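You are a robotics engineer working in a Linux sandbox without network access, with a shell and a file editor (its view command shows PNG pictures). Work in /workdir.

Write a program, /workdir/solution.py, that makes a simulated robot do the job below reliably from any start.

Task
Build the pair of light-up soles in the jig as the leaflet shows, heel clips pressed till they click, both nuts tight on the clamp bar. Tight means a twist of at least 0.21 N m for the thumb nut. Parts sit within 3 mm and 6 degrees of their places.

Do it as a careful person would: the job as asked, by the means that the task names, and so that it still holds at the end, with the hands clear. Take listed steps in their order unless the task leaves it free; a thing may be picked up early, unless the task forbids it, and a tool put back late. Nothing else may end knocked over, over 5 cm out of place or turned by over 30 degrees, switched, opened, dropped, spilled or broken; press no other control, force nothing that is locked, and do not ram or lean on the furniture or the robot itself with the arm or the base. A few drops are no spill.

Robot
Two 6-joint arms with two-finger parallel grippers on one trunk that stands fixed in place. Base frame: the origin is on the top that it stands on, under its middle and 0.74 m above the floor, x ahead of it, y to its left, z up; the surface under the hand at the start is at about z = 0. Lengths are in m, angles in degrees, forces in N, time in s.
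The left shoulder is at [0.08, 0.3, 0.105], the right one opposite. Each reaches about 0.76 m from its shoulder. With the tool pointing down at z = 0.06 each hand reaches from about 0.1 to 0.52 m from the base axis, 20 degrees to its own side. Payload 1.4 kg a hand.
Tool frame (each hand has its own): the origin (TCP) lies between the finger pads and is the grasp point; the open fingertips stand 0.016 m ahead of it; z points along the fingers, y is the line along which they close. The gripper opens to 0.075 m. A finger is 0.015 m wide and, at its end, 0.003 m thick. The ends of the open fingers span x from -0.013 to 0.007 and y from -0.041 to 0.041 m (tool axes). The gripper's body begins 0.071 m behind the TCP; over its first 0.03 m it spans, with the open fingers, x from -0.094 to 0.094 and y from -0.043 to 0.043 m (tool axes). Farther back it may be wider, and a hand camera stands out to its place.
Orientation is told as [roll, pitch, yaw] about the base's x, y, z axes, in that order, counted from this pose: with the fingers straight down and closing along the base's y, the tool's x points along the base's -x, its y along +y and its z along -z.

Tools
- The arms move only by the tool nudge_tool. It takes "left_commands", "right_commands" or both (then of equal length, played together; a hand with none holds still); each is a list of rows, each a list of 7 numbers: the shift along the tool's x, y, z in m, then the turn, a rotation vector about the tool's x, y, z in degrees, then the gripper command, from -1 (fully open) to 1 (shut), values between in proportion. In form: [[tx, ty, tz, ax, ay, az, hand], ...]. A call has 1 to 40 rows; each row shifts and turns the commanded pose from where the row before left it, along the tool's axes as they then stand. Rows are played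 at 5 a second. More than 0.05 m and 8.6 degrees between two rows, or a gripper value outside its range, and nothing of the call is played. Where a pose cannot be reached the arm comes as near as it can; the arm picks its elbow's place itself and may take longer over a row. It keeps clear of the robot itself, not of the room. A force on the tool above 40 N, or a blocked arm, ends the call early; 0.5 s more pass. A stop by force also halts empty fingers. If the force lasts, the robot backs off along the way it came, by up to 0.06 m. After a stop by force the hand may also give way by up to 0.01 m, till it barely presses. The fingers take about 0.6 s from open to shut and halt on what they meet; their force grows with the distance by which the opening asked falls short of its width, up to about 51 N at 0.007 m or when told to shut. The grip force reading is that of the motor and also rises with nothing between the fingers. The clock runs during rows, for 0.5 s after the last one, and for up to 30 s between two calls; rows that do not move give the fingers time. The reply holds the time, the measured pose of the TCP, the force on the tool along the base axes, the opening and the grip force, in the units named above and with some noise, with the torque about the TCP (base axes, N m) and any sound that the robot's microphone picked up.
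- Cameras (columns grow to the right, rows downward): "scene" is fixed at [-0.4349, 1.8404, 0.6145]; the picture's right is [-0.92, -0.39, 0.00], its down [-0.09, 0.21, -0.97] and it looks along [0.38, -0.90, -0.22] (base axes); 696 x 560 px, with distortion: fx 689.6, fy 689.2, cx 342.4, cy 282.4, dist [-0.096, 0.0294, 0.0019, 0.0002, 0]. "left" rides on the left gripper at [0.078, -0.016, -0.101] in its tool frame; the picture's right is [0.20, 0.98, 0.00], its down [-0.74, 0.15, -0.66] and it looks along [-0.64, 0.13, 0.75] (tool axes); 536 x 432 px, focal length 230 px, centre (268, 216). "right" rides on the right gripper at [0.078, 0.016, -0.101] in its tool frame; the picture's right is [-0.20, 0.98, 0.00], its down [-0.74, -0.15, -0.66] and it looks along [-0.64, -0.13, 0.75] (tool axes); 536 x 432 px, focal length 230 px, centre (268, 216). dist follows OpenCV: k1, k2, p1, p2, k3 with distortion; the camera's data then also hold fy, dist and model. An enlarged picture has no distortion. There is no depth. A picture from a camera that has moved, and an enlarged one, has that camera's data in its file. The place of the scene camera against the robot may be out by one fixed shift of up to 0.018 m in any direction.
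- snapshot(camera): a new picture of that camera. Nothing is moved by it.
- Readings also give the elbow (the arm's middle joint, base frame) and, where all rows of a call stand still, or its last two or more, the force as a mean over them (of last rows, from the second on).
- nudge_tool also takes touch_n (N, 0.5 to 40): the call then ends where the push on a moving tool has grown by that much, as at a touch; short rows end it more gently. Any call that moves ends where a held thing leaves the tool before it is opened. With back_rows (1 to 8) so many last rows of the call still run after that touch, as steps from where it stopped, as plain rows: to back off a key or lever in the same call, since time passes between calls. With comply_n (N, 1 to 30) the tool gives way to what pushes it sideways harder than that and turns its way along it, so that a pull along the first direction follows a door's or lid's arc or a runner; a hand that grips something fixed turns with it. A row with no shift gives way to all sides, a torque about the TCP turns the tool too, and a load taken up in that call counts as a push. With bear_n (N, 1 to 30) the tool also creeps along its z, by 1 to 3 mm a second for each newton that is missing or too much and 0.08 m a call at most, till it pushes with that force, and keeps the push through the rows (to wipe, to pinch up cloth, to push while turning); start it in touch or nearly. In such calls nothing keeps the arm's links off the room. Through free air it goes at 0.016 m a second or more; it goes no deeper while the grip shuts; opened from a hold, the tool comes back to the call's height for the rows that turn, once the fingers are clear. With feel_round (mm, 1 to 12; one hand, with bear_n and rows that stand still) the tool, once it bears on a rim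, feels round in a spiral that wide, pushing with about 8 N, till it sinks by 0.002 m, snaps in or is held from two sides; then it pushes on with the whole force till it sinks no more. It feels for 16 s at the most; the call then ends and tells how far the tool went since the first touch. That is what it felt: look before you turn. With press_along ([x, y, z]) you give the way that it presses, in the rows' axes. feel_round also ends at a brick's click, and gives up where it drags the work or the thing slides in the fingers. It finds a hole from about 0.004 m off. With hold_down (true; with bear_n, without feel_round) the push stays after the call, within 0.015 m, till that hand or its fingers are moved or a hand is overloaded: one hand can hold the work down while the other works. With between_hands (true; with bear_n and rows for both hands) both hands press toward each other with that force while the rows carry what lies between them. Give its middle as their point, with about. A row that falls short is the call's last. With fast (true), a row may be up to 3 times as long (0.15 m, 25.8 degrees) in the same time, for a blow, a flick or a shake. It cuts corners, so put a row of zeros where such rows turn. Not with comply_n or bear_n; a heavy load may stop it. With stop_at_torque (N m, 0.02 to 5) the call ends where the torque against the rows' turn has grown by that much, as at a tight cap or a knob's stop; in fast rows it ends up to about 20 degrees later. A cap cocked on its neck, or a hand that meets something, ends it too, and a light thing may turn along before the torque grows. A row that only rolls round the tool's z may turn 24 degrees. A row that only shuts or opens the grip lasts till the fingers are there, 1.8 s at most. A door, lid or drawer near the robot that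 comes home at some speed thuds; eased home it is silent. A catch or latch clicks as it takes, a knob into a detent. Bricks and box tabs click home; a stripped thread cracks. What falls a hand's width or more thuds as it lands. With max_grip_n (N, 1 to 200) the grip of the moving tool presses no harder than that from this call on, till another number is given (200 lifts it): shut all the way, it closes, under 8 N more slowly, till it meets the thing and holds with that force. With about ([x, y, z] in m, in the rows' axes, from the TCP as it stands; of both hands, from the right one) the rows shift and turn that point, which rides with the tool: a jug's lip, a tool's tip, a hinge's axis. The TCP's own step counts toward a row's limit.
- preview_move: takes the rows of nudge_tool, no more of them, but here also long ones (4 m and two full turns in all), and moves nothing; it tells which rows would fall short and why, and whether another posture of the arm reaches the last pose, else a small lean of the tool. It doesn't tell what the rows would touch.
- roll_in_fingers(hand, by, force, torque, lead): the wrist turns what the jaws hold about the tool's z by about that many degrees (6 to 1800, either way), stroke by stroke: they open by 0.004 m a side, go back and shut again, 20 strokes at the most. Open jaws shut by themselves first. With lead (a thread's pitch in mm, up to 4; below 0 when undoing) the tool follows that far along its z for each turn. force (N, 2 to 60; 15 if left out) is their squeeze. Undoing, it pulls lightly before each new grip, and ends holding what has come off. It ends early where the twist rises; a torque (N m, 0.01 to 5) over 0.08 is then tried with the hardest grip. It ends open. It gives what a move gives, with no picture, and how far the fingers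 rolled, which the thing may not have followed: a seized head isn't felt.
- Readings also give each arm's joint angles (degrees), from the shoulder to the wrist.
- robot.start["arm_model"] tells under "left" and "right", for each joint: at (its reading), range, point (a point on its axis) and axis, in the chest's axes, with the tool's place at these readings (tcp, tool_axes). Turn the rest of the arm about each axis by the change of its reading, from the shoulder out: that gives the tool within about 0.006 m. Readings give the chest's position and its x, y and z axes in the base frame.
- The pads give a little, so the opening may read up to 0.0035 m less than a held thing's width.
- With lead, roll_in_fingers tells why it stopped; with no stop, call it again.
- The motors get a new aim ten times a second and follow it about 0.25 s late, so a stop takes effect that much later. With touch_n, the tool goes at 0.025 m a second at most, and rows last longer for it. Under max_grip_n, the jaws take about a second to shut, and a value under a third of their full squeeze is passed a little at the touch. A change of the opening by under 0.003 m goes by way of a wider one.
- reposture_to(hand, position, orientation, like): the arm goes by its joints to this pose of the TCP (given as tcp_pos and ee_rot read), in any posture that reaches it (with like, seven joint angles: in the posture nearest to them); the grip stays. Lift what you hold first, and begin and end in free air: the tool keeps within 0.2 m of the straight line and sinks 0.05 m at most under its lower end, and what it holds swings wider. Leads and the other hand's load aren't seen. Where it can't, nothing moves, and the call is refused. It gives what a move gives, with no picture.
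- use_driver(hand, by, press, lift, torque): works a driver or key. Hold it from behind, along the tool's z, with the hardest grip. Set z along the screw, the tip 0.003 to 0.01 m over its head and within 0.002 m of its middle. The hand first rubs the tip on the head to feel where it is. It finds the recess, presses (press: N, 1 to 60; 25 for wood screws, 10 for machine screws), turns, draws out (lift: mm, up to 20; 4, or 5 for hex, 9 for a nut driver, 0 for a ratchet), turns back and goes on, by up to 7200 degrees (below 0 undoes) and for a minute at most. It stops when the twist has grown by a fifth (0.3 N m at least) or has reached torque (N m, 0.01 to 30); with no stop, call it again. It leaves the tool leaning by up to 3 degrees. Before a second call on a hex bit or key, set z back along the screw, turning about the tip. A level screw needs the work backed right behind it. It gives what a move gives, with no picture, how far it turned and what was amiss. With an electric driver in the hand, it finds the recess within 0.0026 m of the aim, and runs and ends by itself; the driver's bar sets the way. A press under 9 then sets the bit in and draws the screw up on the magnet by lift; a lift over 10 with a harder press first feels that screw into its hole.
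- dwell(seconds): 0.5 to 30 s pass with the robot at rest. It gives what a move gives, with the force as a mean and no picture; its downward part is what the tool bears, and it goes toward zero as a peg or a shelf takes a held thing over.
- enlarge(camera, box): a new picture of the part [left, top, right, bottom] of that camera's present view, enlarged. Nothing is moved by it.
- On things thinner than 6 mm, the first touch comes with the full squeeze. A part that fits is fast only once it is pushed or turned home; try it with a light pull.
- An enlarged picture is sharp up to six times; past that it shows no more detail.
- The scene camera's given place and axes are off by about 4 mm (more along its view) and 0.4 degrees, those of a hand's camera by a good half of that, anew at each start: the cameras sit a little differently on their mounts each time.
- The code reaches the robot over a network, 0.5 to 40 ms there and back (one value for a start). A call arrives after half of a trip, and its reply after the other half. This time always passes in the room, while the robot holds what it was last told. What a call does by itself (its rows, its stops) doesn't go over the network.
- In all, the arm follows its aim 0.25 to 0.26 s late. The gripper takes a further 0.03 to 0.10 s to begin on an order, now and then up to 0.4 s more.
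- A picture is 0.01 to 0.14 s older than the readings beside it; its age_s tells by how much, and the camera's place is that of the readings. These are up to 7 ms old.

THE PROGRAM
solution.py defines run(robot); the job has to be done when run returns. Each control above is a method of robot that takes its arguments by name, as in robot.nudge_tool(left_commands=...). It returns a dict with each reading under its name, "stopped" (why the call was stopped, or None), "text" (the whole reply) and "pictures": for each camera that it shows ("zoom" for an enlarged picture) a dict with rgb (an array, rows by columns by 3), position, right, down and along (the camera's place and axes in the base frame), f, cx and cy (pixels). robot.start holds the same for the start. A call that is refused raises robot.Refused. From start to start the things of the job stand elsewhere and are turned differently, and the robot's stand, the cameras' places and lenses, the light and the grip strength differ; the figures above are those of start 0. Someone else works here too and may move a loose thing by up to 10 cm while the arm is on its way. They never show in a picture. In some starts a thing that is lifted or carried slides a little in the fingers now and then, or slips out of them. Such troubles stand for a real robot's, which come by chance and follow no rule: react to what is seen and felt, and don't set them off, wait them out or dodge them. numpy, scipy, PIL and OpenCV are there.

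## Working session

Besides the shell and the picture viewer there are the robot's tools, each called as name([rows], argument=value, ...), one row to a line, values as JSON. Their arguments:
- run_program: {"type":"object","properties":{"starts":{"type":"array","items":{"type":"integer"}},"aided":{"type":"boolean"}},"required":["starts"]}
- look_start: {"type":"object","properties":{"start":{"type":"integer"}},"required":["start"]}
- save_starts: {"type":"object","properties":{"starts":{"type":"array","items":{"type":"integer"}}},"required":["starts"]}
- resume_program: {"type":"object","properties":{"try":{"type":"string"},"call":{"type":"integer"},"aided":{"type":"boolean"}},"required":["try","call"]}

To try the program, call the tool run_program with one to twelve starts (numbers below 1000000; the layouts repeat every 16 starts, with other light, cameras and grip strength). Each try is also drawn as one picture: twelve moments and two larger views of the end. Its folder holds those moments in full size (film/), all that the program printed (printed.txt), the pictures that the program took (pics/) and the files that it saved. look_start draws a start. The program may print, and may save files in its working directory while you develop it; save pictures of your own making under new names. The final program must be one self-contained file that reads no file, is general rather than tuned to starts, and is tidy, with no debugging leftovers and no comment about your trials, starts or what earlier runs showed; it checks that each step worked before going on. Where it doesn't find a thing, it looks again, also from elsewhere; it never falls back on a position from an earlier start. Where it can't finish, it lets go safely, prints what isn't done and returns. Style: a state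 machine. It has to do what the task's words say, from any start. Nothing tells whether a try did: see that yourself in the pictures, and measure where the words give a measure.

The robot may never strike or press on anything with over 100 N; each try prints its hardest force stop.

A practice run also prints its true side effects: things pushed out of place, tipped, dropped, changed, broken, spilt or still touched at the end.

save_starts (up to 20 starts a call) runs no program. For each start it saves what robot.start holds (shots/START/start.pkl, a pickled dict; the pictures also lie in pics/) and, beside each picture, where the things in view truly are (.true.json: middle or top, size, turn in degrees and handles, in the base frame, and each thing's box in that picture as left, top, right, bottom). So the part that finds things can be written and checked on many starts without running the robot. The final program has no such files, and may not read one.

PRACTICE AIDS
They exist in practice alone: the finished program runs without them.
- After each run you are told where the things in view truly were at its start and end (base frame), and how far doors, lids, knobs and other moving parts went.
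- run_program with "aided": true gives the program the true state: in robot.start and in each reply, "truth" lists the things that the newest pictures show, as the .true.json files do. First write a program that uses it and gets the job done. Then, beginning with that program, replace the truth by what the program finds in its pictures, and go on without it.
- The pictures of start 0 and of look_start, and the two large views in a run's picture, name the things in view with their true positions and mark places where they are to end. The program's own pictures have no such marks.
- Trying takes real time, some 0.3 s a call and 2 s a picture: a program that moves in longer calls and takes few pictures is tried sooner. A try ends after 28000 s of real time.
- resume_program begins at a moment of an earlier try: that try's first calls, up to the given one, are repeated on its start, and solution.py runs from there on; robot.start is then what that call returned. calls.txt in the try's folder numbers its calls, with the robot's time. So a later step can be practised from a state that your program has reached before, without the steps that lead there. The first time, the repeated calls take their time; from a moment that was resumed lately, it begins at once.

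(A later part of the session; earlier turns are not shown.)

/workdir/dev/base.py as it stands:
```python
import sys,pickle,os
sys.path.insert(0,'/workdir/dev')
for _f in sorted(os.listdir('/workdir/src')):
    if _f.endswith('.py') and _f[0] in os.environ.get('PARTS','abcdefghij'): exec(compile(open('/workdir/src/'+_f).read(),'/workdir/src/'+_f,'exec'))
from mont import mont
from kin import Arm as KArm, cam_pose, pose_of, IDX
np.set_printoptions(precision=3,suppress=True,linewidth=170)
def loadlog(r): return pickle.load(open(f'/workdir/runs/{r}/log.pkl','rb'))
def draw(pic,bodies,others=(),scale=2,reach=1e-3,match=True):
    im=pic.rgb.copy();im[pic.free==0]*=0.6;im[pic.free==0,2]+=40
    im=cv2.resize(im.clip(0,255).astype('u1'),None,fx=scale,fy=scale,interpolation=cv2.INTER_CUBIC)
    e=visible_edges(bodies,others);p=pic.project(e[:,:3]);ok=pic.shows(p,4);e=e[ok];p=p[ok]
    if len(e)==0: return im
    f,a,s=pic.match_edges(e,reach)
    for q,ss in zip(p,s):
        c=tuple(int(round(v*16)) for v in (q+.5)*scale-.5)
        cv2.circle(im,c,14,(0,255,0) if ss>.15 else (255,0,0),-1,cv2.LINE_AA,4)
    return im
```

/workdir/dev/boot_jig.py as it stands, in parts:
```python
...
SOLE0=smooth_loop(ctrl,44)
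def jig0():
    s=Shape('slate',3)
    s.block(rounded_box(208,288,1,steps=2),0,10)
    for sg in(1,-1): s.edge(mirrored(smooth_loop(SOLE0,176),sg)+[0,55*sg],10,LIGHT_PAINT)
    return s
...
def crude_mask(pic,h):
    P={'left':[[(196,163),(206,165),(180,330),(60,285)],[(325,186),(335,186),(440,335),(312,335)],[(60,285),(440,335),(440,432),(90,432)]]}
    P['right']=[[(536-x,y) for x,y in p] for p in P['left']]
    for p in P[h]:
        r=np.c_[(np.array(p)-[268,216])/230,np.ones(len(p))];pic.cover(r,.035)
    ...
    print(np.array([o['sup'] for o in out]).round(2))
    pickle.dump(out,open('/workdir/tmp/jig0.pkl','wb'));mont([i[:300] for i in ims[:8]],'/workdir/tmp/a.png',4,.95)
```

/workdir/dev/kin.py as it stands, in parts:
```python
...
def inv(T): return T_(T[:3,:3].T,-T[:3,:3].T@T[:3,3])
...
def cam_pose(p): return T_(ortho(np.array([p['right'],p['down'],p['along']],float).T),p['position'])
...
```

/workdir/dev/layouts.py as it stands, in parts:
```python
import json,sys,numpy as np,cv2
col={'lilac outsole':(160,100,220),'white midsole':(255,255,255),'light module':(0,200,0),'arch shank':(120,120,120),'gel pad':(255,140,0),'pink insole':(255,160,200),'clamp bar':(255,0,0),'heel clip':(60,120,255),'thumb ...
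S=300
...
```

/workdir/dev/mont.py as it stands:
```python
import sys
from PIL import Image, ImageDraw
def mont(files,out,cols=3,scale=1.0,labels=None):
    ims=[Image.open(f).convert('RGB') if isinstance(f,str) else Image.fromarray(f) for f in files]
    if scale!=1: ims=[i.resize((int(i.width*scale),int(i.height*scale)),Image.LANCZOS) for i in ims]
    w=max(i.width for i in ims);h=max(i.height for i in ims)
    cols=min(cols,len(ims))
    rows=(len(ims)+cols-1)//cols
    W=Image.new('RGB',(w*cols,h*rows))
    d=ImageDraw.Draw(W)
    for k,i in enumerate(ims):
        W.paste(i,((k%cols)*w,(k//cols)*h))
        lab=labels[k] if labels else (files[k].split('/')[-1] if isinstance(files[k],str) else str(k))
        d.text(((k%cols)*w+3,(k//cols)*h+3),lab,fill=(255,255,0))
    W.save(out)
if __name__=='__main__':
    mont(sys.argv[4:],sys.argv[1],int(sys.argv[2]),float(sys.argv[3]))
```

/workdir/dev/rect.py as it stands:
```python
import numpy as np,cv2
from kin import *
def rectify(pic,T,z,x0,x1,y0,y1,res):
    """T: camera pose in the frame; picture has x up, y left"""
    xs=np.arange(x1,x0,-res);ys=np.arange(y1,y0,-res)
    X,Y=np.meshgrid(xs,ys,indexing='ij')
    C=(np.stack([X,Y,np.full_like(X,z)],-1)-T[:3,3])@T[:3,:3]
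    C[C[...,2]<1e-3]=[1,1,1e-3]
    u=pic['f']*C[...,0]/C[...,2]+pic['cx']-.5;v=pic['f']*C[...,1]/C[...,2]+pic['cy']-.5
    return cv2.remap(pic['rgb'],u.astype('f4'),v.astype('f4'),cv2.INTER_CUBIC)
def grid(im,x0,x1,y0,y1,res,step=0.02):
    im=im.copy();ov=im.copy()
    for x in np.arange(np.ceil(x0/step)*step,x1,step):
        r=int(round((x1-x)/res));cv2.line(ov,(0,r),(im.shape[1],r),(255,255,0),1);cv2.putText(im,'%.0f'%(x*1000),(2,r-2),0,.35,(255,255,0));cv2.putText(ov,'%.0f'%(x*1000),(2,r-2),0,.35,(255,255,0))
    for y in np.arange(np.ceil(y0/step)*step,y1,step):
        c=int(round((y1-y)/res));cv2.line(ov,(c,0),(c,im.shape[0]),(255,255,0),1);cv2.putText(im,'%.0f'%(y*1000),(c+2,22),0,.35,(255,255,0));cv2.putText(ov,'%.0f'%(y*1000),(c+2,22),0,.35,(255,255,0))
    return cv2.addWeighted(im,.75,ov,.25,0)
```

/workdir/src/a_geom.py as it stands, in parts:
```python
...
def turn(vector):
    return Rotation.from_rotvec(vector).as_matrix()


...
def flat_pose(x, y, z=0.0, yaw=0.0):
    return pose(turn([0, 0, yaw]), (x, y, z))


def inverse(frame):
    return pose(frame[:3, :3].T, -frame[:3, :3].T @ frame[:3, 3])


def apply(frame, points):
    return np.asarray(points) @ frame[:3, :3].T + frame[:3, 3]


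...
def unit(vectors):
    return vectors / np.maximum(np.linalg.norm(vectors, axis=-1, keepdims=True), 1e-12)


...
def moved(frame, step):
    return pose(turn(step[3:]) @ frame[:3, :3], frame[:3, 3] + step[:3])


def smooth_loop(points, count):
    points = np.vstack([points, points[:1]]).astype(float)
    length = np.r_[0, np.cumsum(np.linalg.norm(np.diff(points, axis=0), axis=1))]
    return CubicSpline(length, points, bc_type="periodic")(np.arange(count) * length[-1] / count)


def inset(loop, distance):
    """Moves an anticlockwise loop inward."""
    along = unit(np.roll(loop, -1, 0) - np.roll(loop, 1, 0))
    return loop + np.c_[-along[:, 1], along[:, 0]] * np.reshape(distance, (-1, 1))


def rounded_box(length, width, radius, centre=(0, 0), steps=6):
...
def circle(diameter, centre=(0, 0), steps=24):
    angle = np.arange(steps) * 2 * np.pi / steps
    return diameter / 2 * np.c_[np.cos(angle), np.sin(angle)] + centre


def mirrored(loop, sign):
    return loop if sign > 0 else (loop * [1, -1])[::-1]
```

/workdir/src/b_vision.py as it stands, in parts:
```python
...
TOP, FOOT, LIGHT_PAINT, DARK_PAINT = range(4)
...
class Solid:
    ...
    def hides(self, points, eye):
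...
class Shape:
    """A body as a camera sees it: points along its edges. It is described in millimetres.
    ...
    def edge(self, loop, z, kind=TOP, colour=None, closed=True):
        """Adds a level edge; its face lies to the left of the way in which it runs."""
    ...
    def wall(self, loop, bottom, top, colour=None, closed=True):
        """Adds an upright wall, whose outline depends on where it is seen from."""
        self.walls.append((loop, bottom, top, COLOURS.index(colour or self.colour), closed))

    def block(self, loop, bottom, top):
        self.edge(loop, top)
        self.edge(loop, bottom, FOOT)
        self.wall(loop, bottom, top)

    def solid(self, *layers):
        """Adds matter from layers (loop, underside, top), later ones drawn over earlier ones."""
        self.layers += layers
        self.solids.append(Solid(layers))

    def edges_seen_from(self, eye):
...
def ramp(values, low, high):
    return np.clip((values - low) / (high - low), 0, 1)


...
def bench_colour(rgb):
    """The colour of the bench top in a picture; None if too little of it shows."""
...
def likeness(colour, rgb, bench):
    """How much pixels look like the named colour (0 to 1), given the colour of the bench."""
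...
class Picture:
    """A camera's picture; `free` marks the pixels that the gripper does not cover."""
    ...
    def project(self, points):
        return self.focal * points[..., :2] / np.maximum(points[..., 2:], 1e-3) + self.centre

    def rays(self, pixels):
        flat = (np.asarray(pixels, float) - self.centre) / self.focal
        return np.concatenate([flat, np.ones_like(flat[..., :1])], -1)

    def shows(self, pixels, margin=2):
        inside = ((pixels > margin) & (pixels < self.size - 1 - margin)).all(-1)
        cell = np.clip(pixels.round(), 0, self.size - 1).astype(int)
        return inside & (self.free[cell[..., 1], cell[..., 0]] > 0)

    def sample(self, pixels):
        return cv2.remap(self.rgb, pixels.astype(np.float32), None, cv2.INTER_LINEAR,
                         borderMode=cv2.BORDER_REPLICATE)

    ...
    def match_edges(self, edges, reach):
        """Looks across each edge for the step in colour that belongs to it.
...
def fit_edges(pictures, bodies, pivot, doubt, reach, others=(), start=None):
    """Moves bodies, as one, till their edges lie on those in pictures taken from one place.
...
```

View /workdir/tmp/a.png

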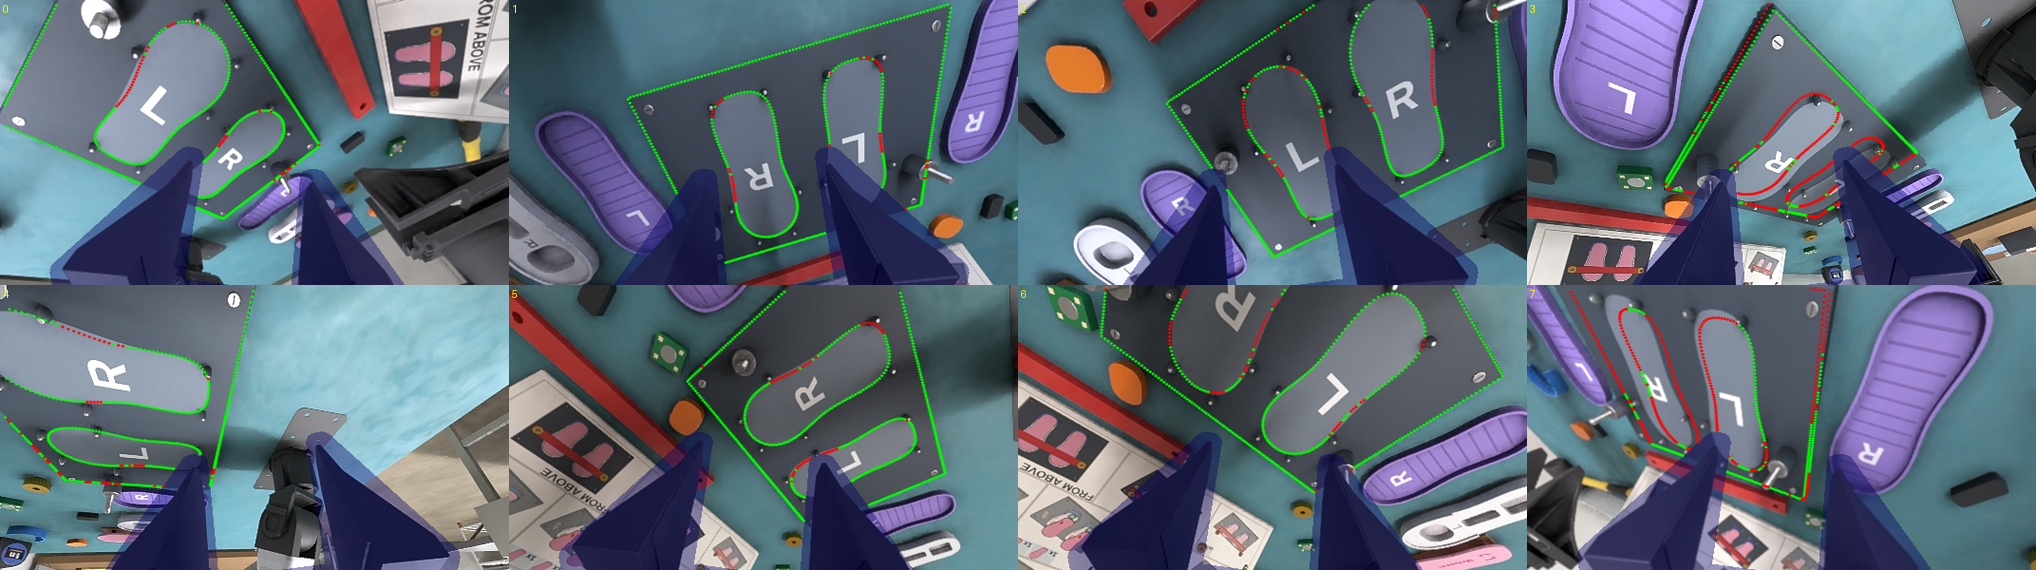

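```bash
cd /workdir/dev; cat > ba.py <<'E'
from base import *
class Rep:
    counts=None;rec=None;nosolid=False
_sc=Shape.sample_count;_so=Shape.solid
def sc(self,l):
    if Rep.counts is not None: return Rep.counts.pop(0)
    n=_sc(self,l)
    if Rep.rec is not None: Rep.rec.append(n)
    return n
Shape.sample_count=sc
Shape.solid=lambda self,*l: None if Rep.nosolid else _so(self,*l)
def flat(P): return np.concatenate([np.atleast_1d(np.array(v,float)).ravel() for v in P.values()])
def unflat(P,x):
    o={};k=0
    for n,v in P.items():
        v=np.array(v,float);o[n]=x[k:k+v.size].reshape(v.shape) if v.ndim else float(x[k]);k+=v.size
    return o
def bundle(build,P,sig,views,reaches,extra=None,verbose=True):
    """views: dict(pics,T,[arg]); sig: dict of prior sd per param (default 1.5)"""
    x0=flat(P);x=x0.copy();sd=flat({n:np.full(np.shape(v),sig.get(n,1.5)) for n,v in P.items()});n=len(x)
    args=sorted({v.get('arg',0) for v in views})
    for reach in reaches:
        S={};Sd={}
        for a in args:
            Rep.rec=[];S[a]=build(unflat(P,x),a);cs=Rep.rec;Rep.rec=None;Rep.nosolid=True;Sd[a]=[]
            for k in range(n):
                Rep.counts=list(cs);y=x.copy();y[k]+=1e-4;Sd[a].append(build(unflat(P,y),a))
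            Rep.counts=None;Rep.nosolid=False
        data=[]
        for v in views:
            sh=S[v.get('arg',0)];T=v['T'];eye=inverse(T)[:3,3]/MM;E=sh.edges_seen_from(eye)
            dE=[s.edges_seen_from(eye) for s in Sd[v.get('arg',0)]]
            dP=np.stack([(d[:,:3]-E[:,:3])/1e-4 if d.shape==E.shape else 0*E[:,:3] for d in dE],2)
            dP[np.abs(dP).max((1,2))>300]=0
            vis=np.ones(len(E),bool)
            for so in sh.solids: vis&=~so.hides(E[:,:3].copy(),eye)
            C=E.copy();C[:,:3]=apply(T,E[:,:3]*MM);C[:,3:6]=E[:,3:6]@T[:3,:3].T;C[:,6:9]=E[:,6:9]@T[:3,:3].T
            for s2,T2 in v.get('others',()):
                b=inverse(T2)
                for so in s2.solids: vis&=~so.hides(apply(b,C[:,:3])/MM,b[:3,3]/MM)
            vis&=C[:,2]>.02;rows=[]
            for p in sorted(v['pics'],key=lambda p:-p.focal):
                m=vis&p.shows(p.project(C[:,:3]),4)
                if not m.any(): continue
                f,a,s=p.match_edges(C[m],reach);vis&=~m
                pt=C[m,:3];fl=pt[:,:2]/pt[:,2:];miss=np.sum((p.rays(f)[:,:2]-fl)*a,1)*pt[:,2]
                nrm=np.c_[a,-np.sum(a*fl,1)]@T[:3,:3]
                rows.append((miss,np.c_[nrm,np.cross(E[m,:3]*MM,nrm)],np.einsum('ni,nik->nk',nrm,dP[m])*MM,s,np.hypot(.07*MM,.3*pt[:,2]/p.focal),E[m,11]))
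            data.append([np.concatenate(c) for c in zip(*rows)])
        dx=np.zeros(n);dv=[np.zeros(6) for v in views]
        for it in range(4):
            H=np.diag(1/sd**2);g=-(x+dx-x0)/sd**2;back=[]
            if extra is not None:
                r0=extra(unflat(P,x+dx));Jx=np.stack([(extra(unflat(P,x+dx+1e-4*np.eye(n)[k]))-r0)/1e-4 for k in range(n)],1);H=H+Jx.T@Jx;g=g-Jx.T@r0
            for (miss,A,B,s,nz,ln),d,v in zip(data,dv,views):
                r=miss-A@d-B@dx;w=ramp(s,.08,.5)/(1+(r/np.maximum(1.5*nz,.4*reach))**2)**2*ln/4/nz**2
                Haa=A.T@(A*w[:,None])+np.diag(1/np.square(v.get('doubt',[.01]*3+[.05]*3)));Hab=A.T@(B*w[:,None]);ga=A.T@(w*r);Hi=np.linalg.inv(Haa)
                H+=B.T@(B*w[:,None])-Hab.T@Hi@Hab;g+=B.T@(w*r)-Hab.T@Hi@ga;back.append((Hi,Hab,ga))
                ok=(s>.15)&(np.abs(r)<.6*MM);v['sup']=ok.mean();v['rms']=np.sqrt(np.mean(r[ok]**2))*1e3 if ok.any() else 9
            st=np.linalg.solve(H,g);dx+=st
            for (Hi,Hab,ga),d in zip(back,dv): d+=Hi@(ga-Hab@st)
        x+=dx
        for v,d in zip(views,dv): v['T']=v['T']@moved(np.eye(4),d)
    R=unflat(P,x);E=unflat(P,np.sqrt(np.diag(np.linalg.inv(H))))
    if verbose:
        print('support',np.array([v['sup'] for v in views]).round(2)[:40],'rms',np.mean([v['rms'] for v in views]).round(3))
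        for k in R: print(' ',k,np.round(R[k],2).tolist() if np.size(R[k])<30 else '...','+-',np.round(np.max(E[k]),2))
    return R
def mosaic(views,z,B,res,sel=None):
    from rect import rectify
    acc=[]
    for v in views:
        for p in v['pics']:
            sh=dict(rgb=p.rgb/p.bench*np.array([80,120,130],'f4'),f=p.focal,cx=p.centre[0]+.5,cy=p.centre[1]+.5);sh['rgb']=sh['rgb'].astype('f4')
            if sel and not sel(p): continue
            im=rectify(sh,inverse(v['T']),z,*B,res);ok=rectify(dict(sh,rgb=p.free.astype('f4')),inverse(v['T']),z,*B,res)>.99
            im[~ok]=np.nan;acc.append(im.astype('f2'))
    import warnings;warnings.simplefilter('ignore')
    return np.nan_to_num(np.nanmedian(np.array(acc),0)).clip(0,255).astype('u1')
E
cat > ba_jig.py <<'E'
from ba import *
from boot_jig import SOLE0
from rect import grid
V=pickle.load(open('/workdir/tmp/jig0.pkl','rb'))
G=[v for v in V if v['sup']>.58 and (len(v['pics'])>1 or v['i']%2==0)]
def sole(P): return smooth_loop(inset(SOLE0,P['o']),176)
def build(P,a):
    s=Shape('slate',3)
    s.block(rounded_box(P['L'],P['W'],1,(P['px'],0),steps=2),10-P['H'],10)
    for sg in(1,-1): s.edge(mirrored(sole(P)+[0,P['sy']],sg),10,LIGHT_PAINT)
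    return s
def extra(P):
    s=sole(P);return np.array([np.ptp(s[:,0])-168,s[:,0].max()+s[:,0].min(),(s[:,1].max()+s[:,1].min())])/.02
P=bundle(build,dict(o=np.zeros(44),L=208,W=288,px=0,H=10,sy=55),dict(o=3,L=5,W=5),G,[.003,.002,.001,.001],extra)
print(np.ptp(sole(P),axis=0));print(inset(SOLE0,P['o']).round(1).tolist())
pickle.dump((P,G),open('/workdir/tmp/jig1.pkl','wb'))
B=(-.11,.11,-.15,.15);im=mosaic(G,.01,B,.0002,lambda p:p.focal>300)
cv2.imwrite('/workdir/tmp/a.png',grid(im,*B,.0002,.01)[...,::-1])
E
time python3 ba_jig.py
```

```text
bash:  1625 Killed                     python3 ba_jig.py

real	0m36.490s
user	0m35.993s
sys	0m5.322s
```

View /workdir/tmp/a.png

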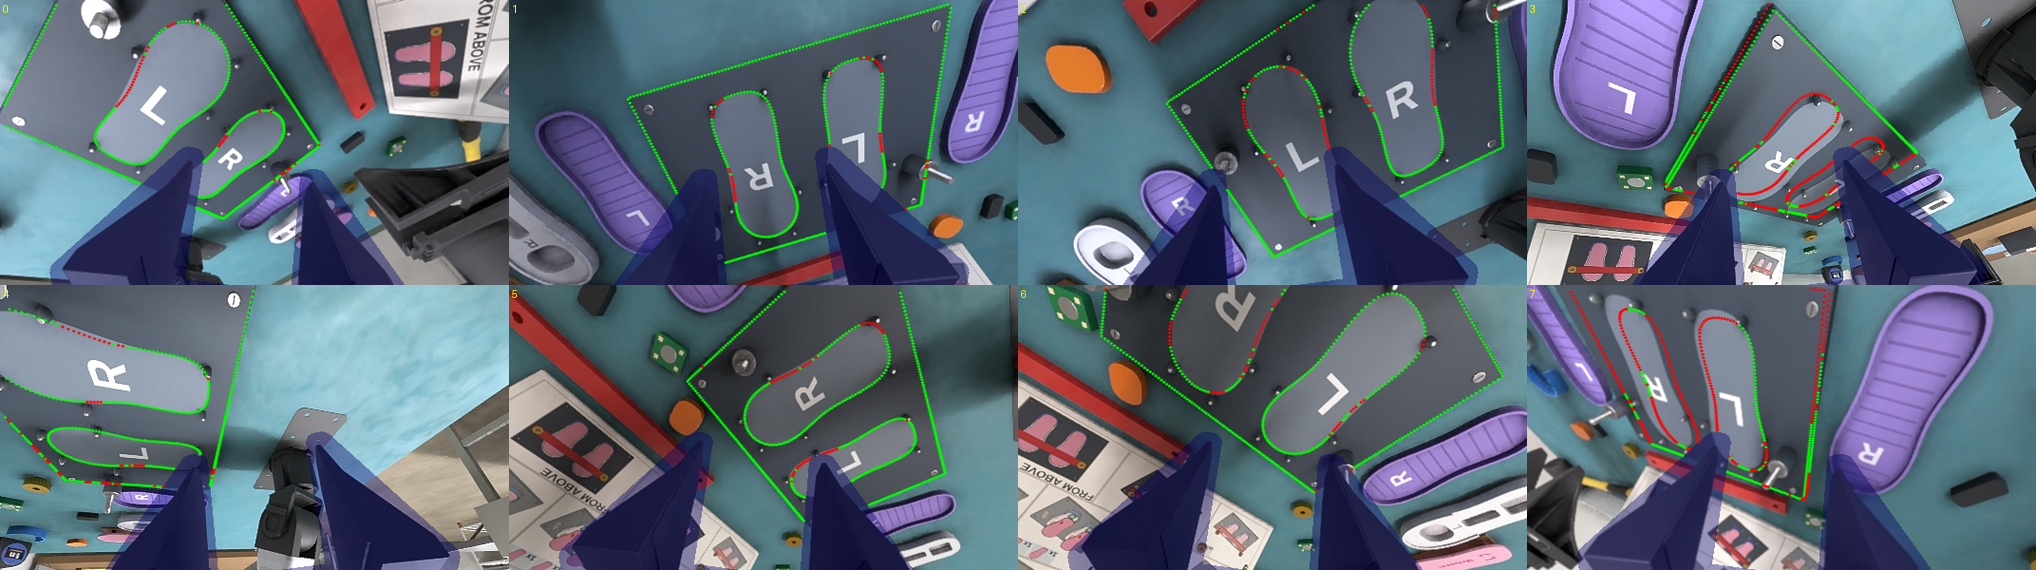

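```bash
cd /workdir/dev; python3 - <<'E'
s=open('ba.py').read()
s=s.replace("def mosaic(views,z,B,res,sel=None):","def mosaic(views,z,B,res,sel=None):\n    n=int(round((B[1]-B[0])/res));return np.vstack([mosaic1(views,z,(B[1]-(min(k+100,n)-.5)*res,B[1]-k*res,B[2],B[3]),res,sel) for k in range(0,n,100)])\ndef mosaic1(views,z,B,res,sel=None):")
s=s.replace("            sh=dict(rgb=p.rgb/p.bench*np.array([80,120,130],'f4'),f=p.focal,cx=p.centre[0]+.5,cy=p.centre[1]+.5);sh['rgb']=sh['rgb'].astype('f4')\n","            sh=dict(rgb=p.rgb,f=p.focal,cx=p.centre[0]+.5,cy=p.centre[1]+.5)\n")
s=s.replace("im[~ok]=np.nan;","im=im/p.bench*np.array([80,120,130],'f4');im[~ok]=np.nan;")
open('ba.py','w').write(s)
s=open('ba_jig.py').read()
s=s.replace("def sole(P)","del V\ndef sole(P)").replace("lambda p:p.focal>300","lambda p:p.focal>300").replace("mosaic(G,","mosaic(G[::2],")
open('ba_jig.py','w').write(s)
E
time python3 ba_jig.py
```

```text
support [0.93 0.96 0.86 0.88 0.94 0.68 0.81 0.77 0.95 0.97 0.95 0.9  0.88 0.84 0.94 0.97 0.94 0.99 0.86 0.95 0.98 0.99 0.93 0.99 0.94 0.94 0.93 0.86 0.89 0.98 0.96 0.97 0.93
 0.93 0.94 0.98 0.97 0.93 0.88 0.95] rms 0.175
  o ... +- 0.04
  L 208.38 +- 0.04
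  W 288.12 +- 0.06
  px -0.19 +- 0.02
  H 11.49 +- 0.06
  sy 54.49 +- 0.02
[168.001  72.976]
[[-84.0, 0.0], [-83.2, -9.4], [-80.3, -18.3], [-73.7, -24.6], [-65.2, -28.4], [-55.9, -29.5], [-46.5, -29.5], [-37.1, -28.8], [-27.7, -28.3], [-18.2, -28.1], [-8.9, -29.0], [0.3, -30.4], [9.5, -32.3], [18.7, -34.3], [28.1, -35.7], [37.5, -36.5], [47.0, -36.1], [56.4, -34.7], [65.6, -31.6], [73.8, -26.4], [80.1, -18.9], [83.4, -9.6], [83.9, 0.0], [82.1, 9.2], [78.2, 17.6], [72.1, 24.6], [64.5, 29.7], [56.0, 33.0], [46.9, 35.3], [37.5, 36.4], [28.0, 36.3], [18.5, 35.3], [9.2, 33.7], [0.0, 32.3], [-9.1, 31.1], [-18.2, 30.1], [-27.6, 29.5], [-37.1, 29.3], [-46.5, 29.5], [-55.9, 29.4], [-65.1, 28.0], [-73.4, 24.2], [-79.7, 18.0], [-83.0, 9.4]]
real	0m44.499s
user	0m43.289s
sys	0m4.849s
```

View /workdir/tmp/a.png

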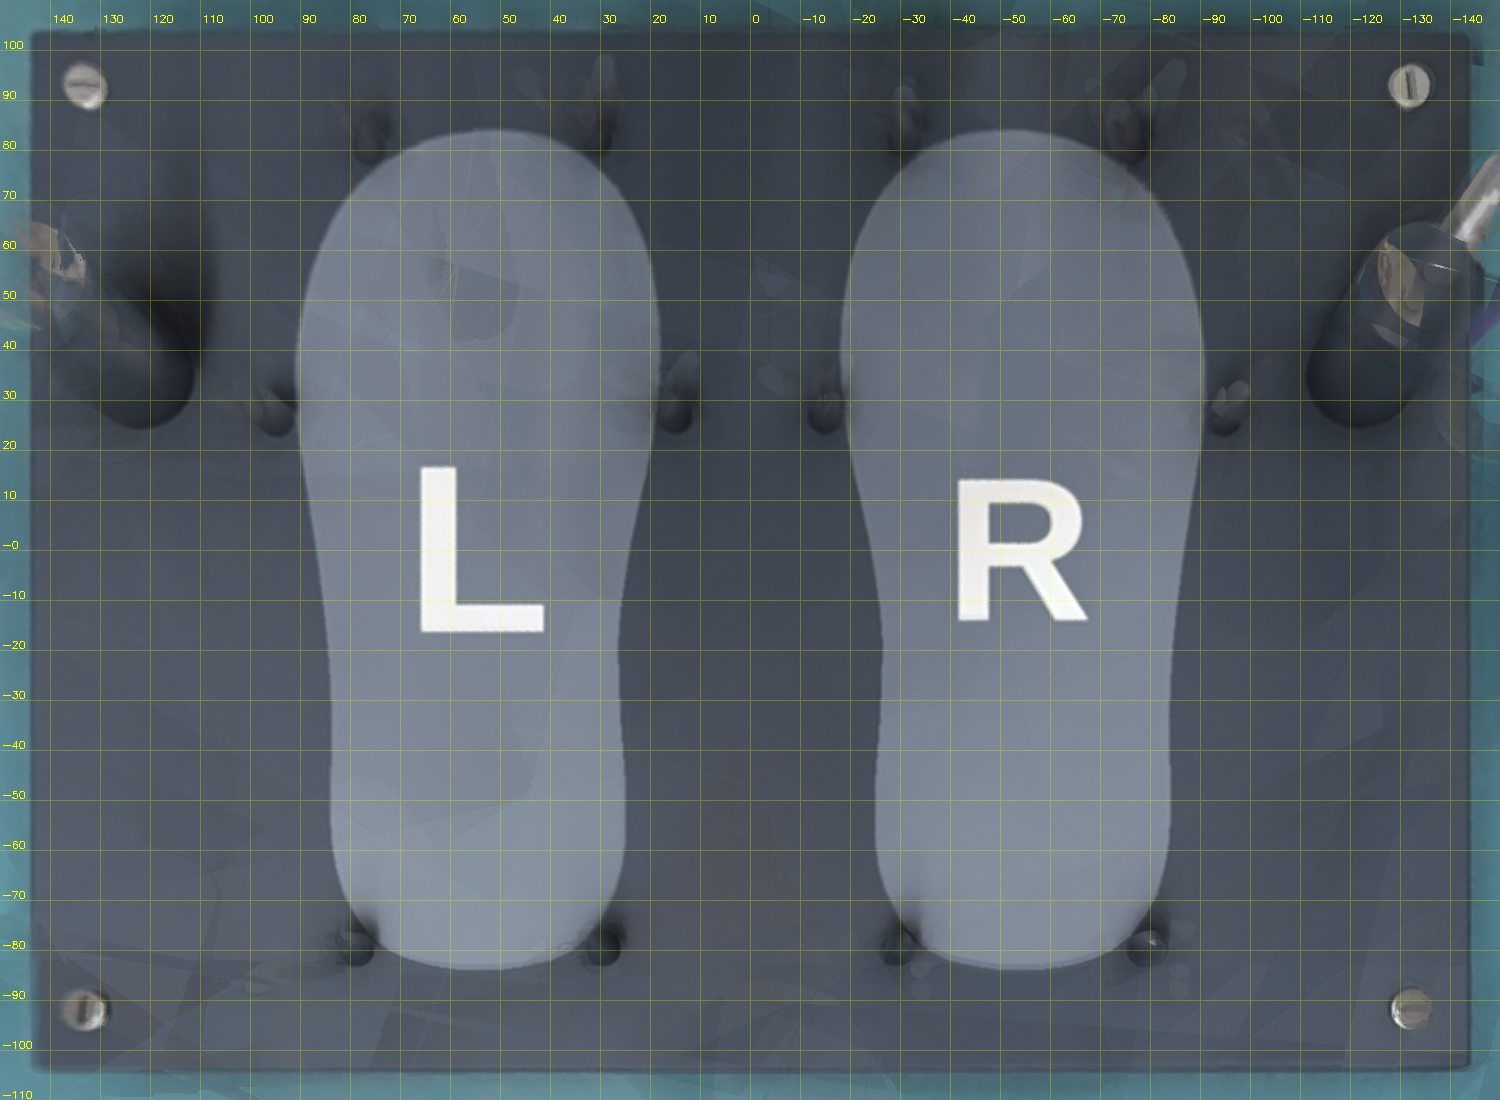

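```bash
cd /workdir; cat >> src/b_vision.py <<'E'


def blobs(picture, colour, smallest=12):
    """The patches of a colour: for each its pixels and the share of bench around it."""
    rgb = cv2.GaussianBlur(picture.rgb, (0, 0), 0.6)
    mask = ((likeness(colour, rgb, picture.bench) > 0.5) & (picture.free > 0)).astype(np.uint8)
    if colour in ("black", "white", "slate"):
        mask = cv2.morphologyEx(mask, cv2.MORPH_OPEN, np.ones((3, 3)))
    bench = likeness("bench", rgb, picture.bench)
    count, labels, stats, _ = cv2.connectedComponentsWithStats(
        cv2.morphologyEx(mask, cv2.MORPH_CLOSE, np.ones((3, 3))))
    for label in range(1, count):
        if stats[label, cv2.CC_STAT_AREA] >= smallest:
            rows, cols = np.nonzero(labels == label)
            pixels = np.c_[cols, rows].astype(np.int32)
            hull = cv2.fillConvexPoly(np.zeros_like(mask), cv2.convexHull(pixels), 1)
            ring = cv2.dilate(hull, np.ones((11, 11))) > cv2.dilate(hull, np.ones((5, 5)))
            ring &= picture.free > 0
            yield pixels, bench[ring].mean() if ring.any() else 0.0


def on_plane(picture, camera, pixels, height):
    """Where the lines of sight through pixels meet a level plane."""
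    rays = picture.rays(pixels) @ camera[:3, :3].T
    return camera[:3, 3] + rays * ((height - camera[2, 3]) / np.minimum(rays[..., 2:], -1e-3))


def plan_view(picture, camera, centre, height, cells, cell):
    """A level plane as seen from above: its colours, which cells show, and where they are."""
    steps = (np.arange(2 * cells + 1) - cells) * cell
    grid = np.stack([*np.meshgrid(centre[0] + steps, centre[1] + steps),
                     np.full((len(steps), len(steps)), height)], -1)
    points = apply(inverse(camera), grid)
    pixels = picture.project(points).clip(-9000, 9000)
    return picture.sample(pixels), picture.shows(pixels, 0) & (points[..., 2] > 0.01), grid


def match_outline(picture, camera, shape, centre, base, leeway, yaws):
    """Slides and turns a shape's silhouette over the picture near a point of a level plane.

    Gives for each yaw the best match as (score up to 1, pose).
    """
    cell = 2 * MM if shape.radius > 50 * MM else 1 * MM
    top = base + shape.height
    sweep = (camera[:2, 3] - centre[:2]) * shape.height / (camera[2, 3] - base)
    half = int((shape.radius + np.linalg.norm(sweep)) / cell) + 5
    rgb, shown, grid = plan_view(picture, camera, centre, top, half + int(leeway / cell), cell)
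    like = (likeness(shape.colour, rgb, picture.bench) * shown).astype(np.float32)
    inside = (like - likeness("bench", rgb, picture.bench) * shown).astype(np.float32)
    results = []
    for yaw in yaws:
        outline = shape.outline * MM @ turn([0, 0, yaw])[:2, :2].T
        template = np.zeros((2 * half + 1, 2 * half + 1), np.uint8)
        for share in np.linspace(0, 1, 9):
            corners = ((outline + share * sweep) / cell + half) * 16
            cv2.fillPoly(template, [corners.round().astype(np.int32)], 1, shift=4)
        ring = cv2.dilate(template, np.ones((9, 9))) - template
        scores = (cv2.matchTemplate(inside, template.astype(np.float32), cv2.TM_CCORR)
                  - cv2.matchTemplate(like, ring.astype(np.float32), cv2.TM_CCORR))
        _, score, _, (col, row) = cv2.minMaxLoc(scores / template.sum())
        results.append((score, flat_pose(*grid[row + half, col + half, :2], base, yaw)))
    return results
E
cat > dev/models0.py <<'E'
from ba import *
SOLEC=np.array([[-84.0, 0.0], [-83.2, -9.4], [-80.3, -18.3], [-73.7, -24.6], [-65.2, -28.4], [-55.9, -29.5], [-46.5, -29.5], [-37.1, -28.8], [-27.7, -28.3], [-18.2, -28.1], [-8.9, -29.0], [0.3, -30.4], [9.5, -32.3], [18.7, -34.3], [28.1, -35.7], [37.5, -36.5], [47.0, -36.1], [56.4, -34.7], [65.6, -31.6], [73.8, -26.4], [80.1, -18.9], [83.4, -9.6], [83.9, 0.0], [82.1, 9.2], [78.2, 17.6], [72.1, 24.6], [64.5, 29.7], [56.0, 33.0], [46.9, 35.3], [37.5, 36.4], [28.0, 36.3], [18.5, 35.3], [9.2, 33.7], [0.0, 32.3], [-9.1, 31.1], [-18.2, 30.1], [-27.6, 29.5], [-37.1, 29.3], [-46.5, 29.5], [-55.9, 29.4], [-65.1, 28.0], [-73.4, 24.2], [-79.7, 18.0], [-83.0, 9.4]])
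SOLE=smooth_loop(SOLEC,176)
GL={1:[np.array([(16.5,12.3),(-16.5,12.3),(-16.5,-12.3),(-11.1,-12.3),(-11.1,5.3),(16.5,5.3)])/33],
   -1:[np.array([(14.1,13),(-14.1,13),(-14.1,7),(-3.4,7),(-3.4,.2),(-14.1,-6.4),(-14.1,-13),(-2.3,-5.4),(-.8,-8.4),(2,-10.9),(6,-11.8),(10.5,-10.2),(13,-6.4),(14.1,-1.4)])/28.2,
       np.array([(9.5,7),(9.5,-1.4),(8.3,-4.7),(5.5,-5.8),(2.5,-4.7),(1.2,-1.4),(1.2,7)])/28.2]}
def letter(s,sg,p,z,kind):
    for g in GL[sg]: s.edge(g*p[2]+p[:2],z,kind)
def fin(s,outline,h):
    s.outline=outline;s.height=h*MM;s.radius=np.linalg.norm(outline,axis=1).max()*MM;return s
def jig(P,a=0):
    s=Shape('slate',3);H=12
    pl=rounded_box(P['L'],P['W'],1,steps=2);s.edge(pl,H);s.edge(inset(pl,-P['ch']),H-P['H'],FOOT);s.solid((pl,0,H))
    for sg in(1,-1):
        s.edge(mirrored(SOLE+[0,P['sy']],sg),H,LIGHT_PAINT);letter(s,sg,P['l%d'%sg],H,LIGHT_PAINT)
        for sx in(1,-1): s.edge(circle(P['sc'][2],(sx*P['sc'][0],sg*P['sc'][1])),H+P['sc'][3],LIGHT_PAINT)
        c=(P['pc'][0],sg*P['pc'][1]);s.edge(circle(P['pd'],c),P['ph'],LIGHT_PAINT);s.solid((circle(P['pd'],c),H,P['ph']));s.solid((circle(8,c),P['ph'],P['th']))
        s.edge(circle(P['td'],c),P['th'],LIGHT_PAINT)
    return s
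def outsole(P,sg):
    s=Shape('lilac');o=mirrored(inset(SOLE,P['o']),sg);i=inset(o,P['w'])
    s.edge(o,P['h']);s.edge(inset(o,P['b']),0,FOOT);s.edge(i[::-1],P['h']);s.solid((o,0,P['h']),(i,0,P['f']));letter(s,sg,P['l%d'%sg],P['f'],LIGHT_PAINT)
    return fin(s,o,P['h'])
def midsole(P,sg):
    s=Shape('white');o=inset(SOLE,P['o']);i=inset(o,P['w']);fr=np.arange(42,135)
    back=np.r_[np.arange(135,176),np.arange(0,42)];m=lambda l:mirrored(l,sg)
    s.edge(m(o[back]),P['h'],closed=False);s.edge(m(o[fr]),P['hr'],closed=False);s.edge(m(i[fr][::-1]),P['hr'],closed=False)
    s.edge(m(o),P['hb'],FOOT)
    lay=[(m(o),P['hb'],P['h']),(m(inset(o,4)),0,P['h']),(m(np.vstack([o[fr],i[fr][::-1]])),P['hb'],P['hr'])]
    for k in('p1','p2','p3'):
        p=P[k];l=m(rounded_box(p[0],p[1],p[2],p[3:5]));s.edge(l[::-1],P['h']);lay.append((l,0,P['h']-12))
    s.solid(*lay);letter(s,sg,P['l%d'%sg],P['h'],DARK_PAINT)
    return fin(s,m(o),P['h'])
def insole(P,sg):
    s=Shape('pink');o=mirrored(inset(SOLE,P['o']),sg);s.block(o,0,P['h']);s.solid((o,0,P['h']))
    if 'l1' in P: letter(s,sg,P['l%d'%sg],P['h'],DARK_PAINT)
    return fin(s,o,P['h'])
def box(col):
    def f(P,a=0):
        s=Shape(col,1.5);o=rounded_box(P['L'],P['W'],P['r']);s.block(o,0,P['h']);s.solid((o,0,P['h']))
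        if 'hy' in P:
            for sg in(1,-1): s.edge(circle(P['hd'],(sg*P['hy'],0))[::-1],P['h'])
        if 'cd' in P: s.edge(circle(P['cd']),P['h']+P['ch'],LIGHT_PAINT)
        return fin(s,o,P['h'])
    return f
def nut(P,a=0):
    s=Shape('gold',1.5);o=circle(P['d'],steps=36);s.block(o,0,P['h']);s.solid((o,0,P['h']));s.edge(circle(P['hd'])[::-1],P['h']);return fin(s,o,P['h'])
def clip(P,a=0):
    half=smooth_loop(SOLEC,704)[:100];half=inset(smooth_loop(SOLEC,704),-3.5)[:100]
    half=half[np.linspace(0,99,12).astype(int)];t=unit(np.gradient(half,axis=0));t[0]=[0,-1]
    half=half+np.c_[-t[:,1],t[:,0]]*P['o'][:,None];half[0,1]=0;half[-1,0]+=P['e']
    o=np.vstack([(half[1:]*[1,-1])[::-1],half]);u=np.r_[0,np.cumsum(np.linalg.norm(np.diff(o,axis=0),axis=1))];o=CubicSpline(u,o)(np.linspace(0,u[-1],61))+[67,0]
    t=unit(np.gradient(o,axis=0));n=np.c_[-t[:,1],t[:,0]];i=o+n*P['w'];l=o+n*P['lw']
    s=Shape('blue',1.5);w=np.vstack([o,i[::-1]]);s.edge(w,P['h']);s.edge(o,0,FOOT,closed=False);s.wall(w,0,P['h']);s.edge(l[::-1],P['lh'],closed=False)
    s.edge(l[::-1],P['lb'],FOOT,closed=False)
    s.solid((np.vstack([o,l[::-1]]),P['lb'],P['lh']),(w,0,P['h']));s.arc=o
    return fin(s,np.vstack([o,(o+n*4)[::-1]]),P['h'])
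M={'lilac outsole':(outsole,dict(o=0.,w=3.,h=11.,b=0.,f=4.,l1=[38.,0,20],**{'l-1':[38.,0,19]})),
'white midsole':(midsole,dict(o=0.,w=3.,h=20.,hr=23.,hb=7.,p1=[35.,31,3,-52,0],p2=[39.,21,4,-9,0],p3=[37.,47,14,44,0],l1=[18.,0,11],**{'l-1':[18.,0,10]})),
'pink insole':(insole,dict(o=4.3,h=4.5)),
'light module':(box('green'),dict(L=32.,W=28.,r=2.,h=12.)),
'arch shank':(box('black'),dict(L=36.,W=18.,r=4.,h=12.)),
'gel pad':(box('orange'),dict(L=34.,W=44.,r=13.,h=12.)),
'clamp bar':(box('red'),dict(L=276.,W=28.,r=.5,h=12.,hy=122.,hd=10.)),
'thumb nut':(nut,dict(d=28.5,h=16.,hd=8.)),
'heel clip':(clip,dict(o=np.zeros(12),e=0.,w=2.7,lw=6.,h=19.,lh=11.,lb=8.))}
E
cat > dev/boot_parts.py <<'E'
from models0 import *
from boot_jig import crude_mask
from rect import grid
out={};ims=[]
for run in('004_start4','005_start4','005_start1','005_start16'):
    L=loadlog(run)['log']
    for i,e in enumerate(L):
        if 'thing' not in e: continue
        t=e['thing'];n=t['name'];w=L[i-1];b=bench_colour(w['pic']['rgb']);pics=[Picture(w['pic'],b),Picture(e['pic'],b)]
        for p in pics: crude_mask(p,e['hand'])
        sg=(1 if t['centre'][1]>-.15 else -1)*(-1 if 'outsole' in n else 1) if 'sole' in n else 0
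        build,P=M[n];P={k:np.array(v) for k,v in P.items()};sh=build(P,sg);Tc=cam_pose(w['pic']);y0=np.radians(t['yaw']+(0 if n=='clamp bar' else 90))
        r=max(match_outline(pics[0],Tc,sh,np.array(t['centre']),t['foot_top_z'][0],.035,y0+np.radians(np.arange(-12,13,3))),key=lambda r:r[0])
        T=inverse(Tc)@r[1];f=fit_edges(pics,[(sh,T)],T,[.01,.01,.008,.06,.06,.1],.006 if sg else .004)
        out.setdefault(n,[]).append(dict(run=run,i=i,e=e,pics=pics,T=f.change@T,sup=f.support,arg=sg,t=t,score=r[0]))
for n,V in out.items():
    print(n,[(round(v['score'],2),round(float(v['sup']),2)) for v in V])
    ims+=[draw(v['pics'][1],[(M[n][0]({k:np.array(x) for k,x in M[n][1].items()},v['arg']),v['T'])],scale=1) for v in V[1:2]]
pickle.dump(out,open('/workdir/tmp/parts0.pkl','wb'));mont(ims,'/workdir/tmp/a.png',5,.75)
E
cd dev; time python3 boot_parts.py | sed 's/np.float64//g'
```

```text
lilac outsole [(0.93, 0.95), (0.9, 0.95), (0.93, 0.98), (0.75, 0.97), (0.81, 0.93), (0.92, 0.93), (0.73, 0.93), (0.72, 0.92), (0.89, 0.93)]
white midsole [(0.88, 0.66), (0.91, 0.61), (0.65, 0.19), (0.78, 0.71), (0.83, 0.7), (0.91, 0.58), (0.87, 0.67), (0.85, 0.51), (0.69, 0.23), (0.86, 0.48)]
pink insole [(0.95, 1.0), (0.86, 0.96), (0.94, 0.94), (0.94, 0.99), (0.97, 1.0), (0.94, 1.0), (0.93, 0.99), (0.8, 0.62), (0.91, 0.97)]
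arch shank [(0.73, 0.85), (0.57, 0.87), (0.4, 0.81)]
gel pad [(0.83, 0.9), (0.71, 0.77), (0.79, 0.86)]
clamp bar [(0.83, 0.99), (0.91, 0.92)]
heel clip [(0.33, 0.76), (0.46, 0.65), (0.36, 0.68), (0.53, 0.6), (0.31, 0.69), (0.36, 0.85), (0.39, 0.84), (0.55, 0.66), (0.37, 0.85), (0.46, 0.76), (0.46, 0.66)]
thumb nut [(0.7, 0.96), (0.43, 0.79), (0.43, 0.75)]
light module [(0.53, 1.0), (0.35, 0.97), (0.33, 0.95), (0.46, 0.95), (0.4, 0.94), (0.38, 0.97), (0.55, 0.97), (0.38, 0.98), (0.61, 1.0), (0.59, 0.95), (0.58, 0.92), (0.52, 0.99), (0.42, 0.93), (0.21, 0.44), (0.23, 0.89), (0.31, 0.62)]
real	0m14.441s
user	0m11.462s
sys	0m2.390s
```

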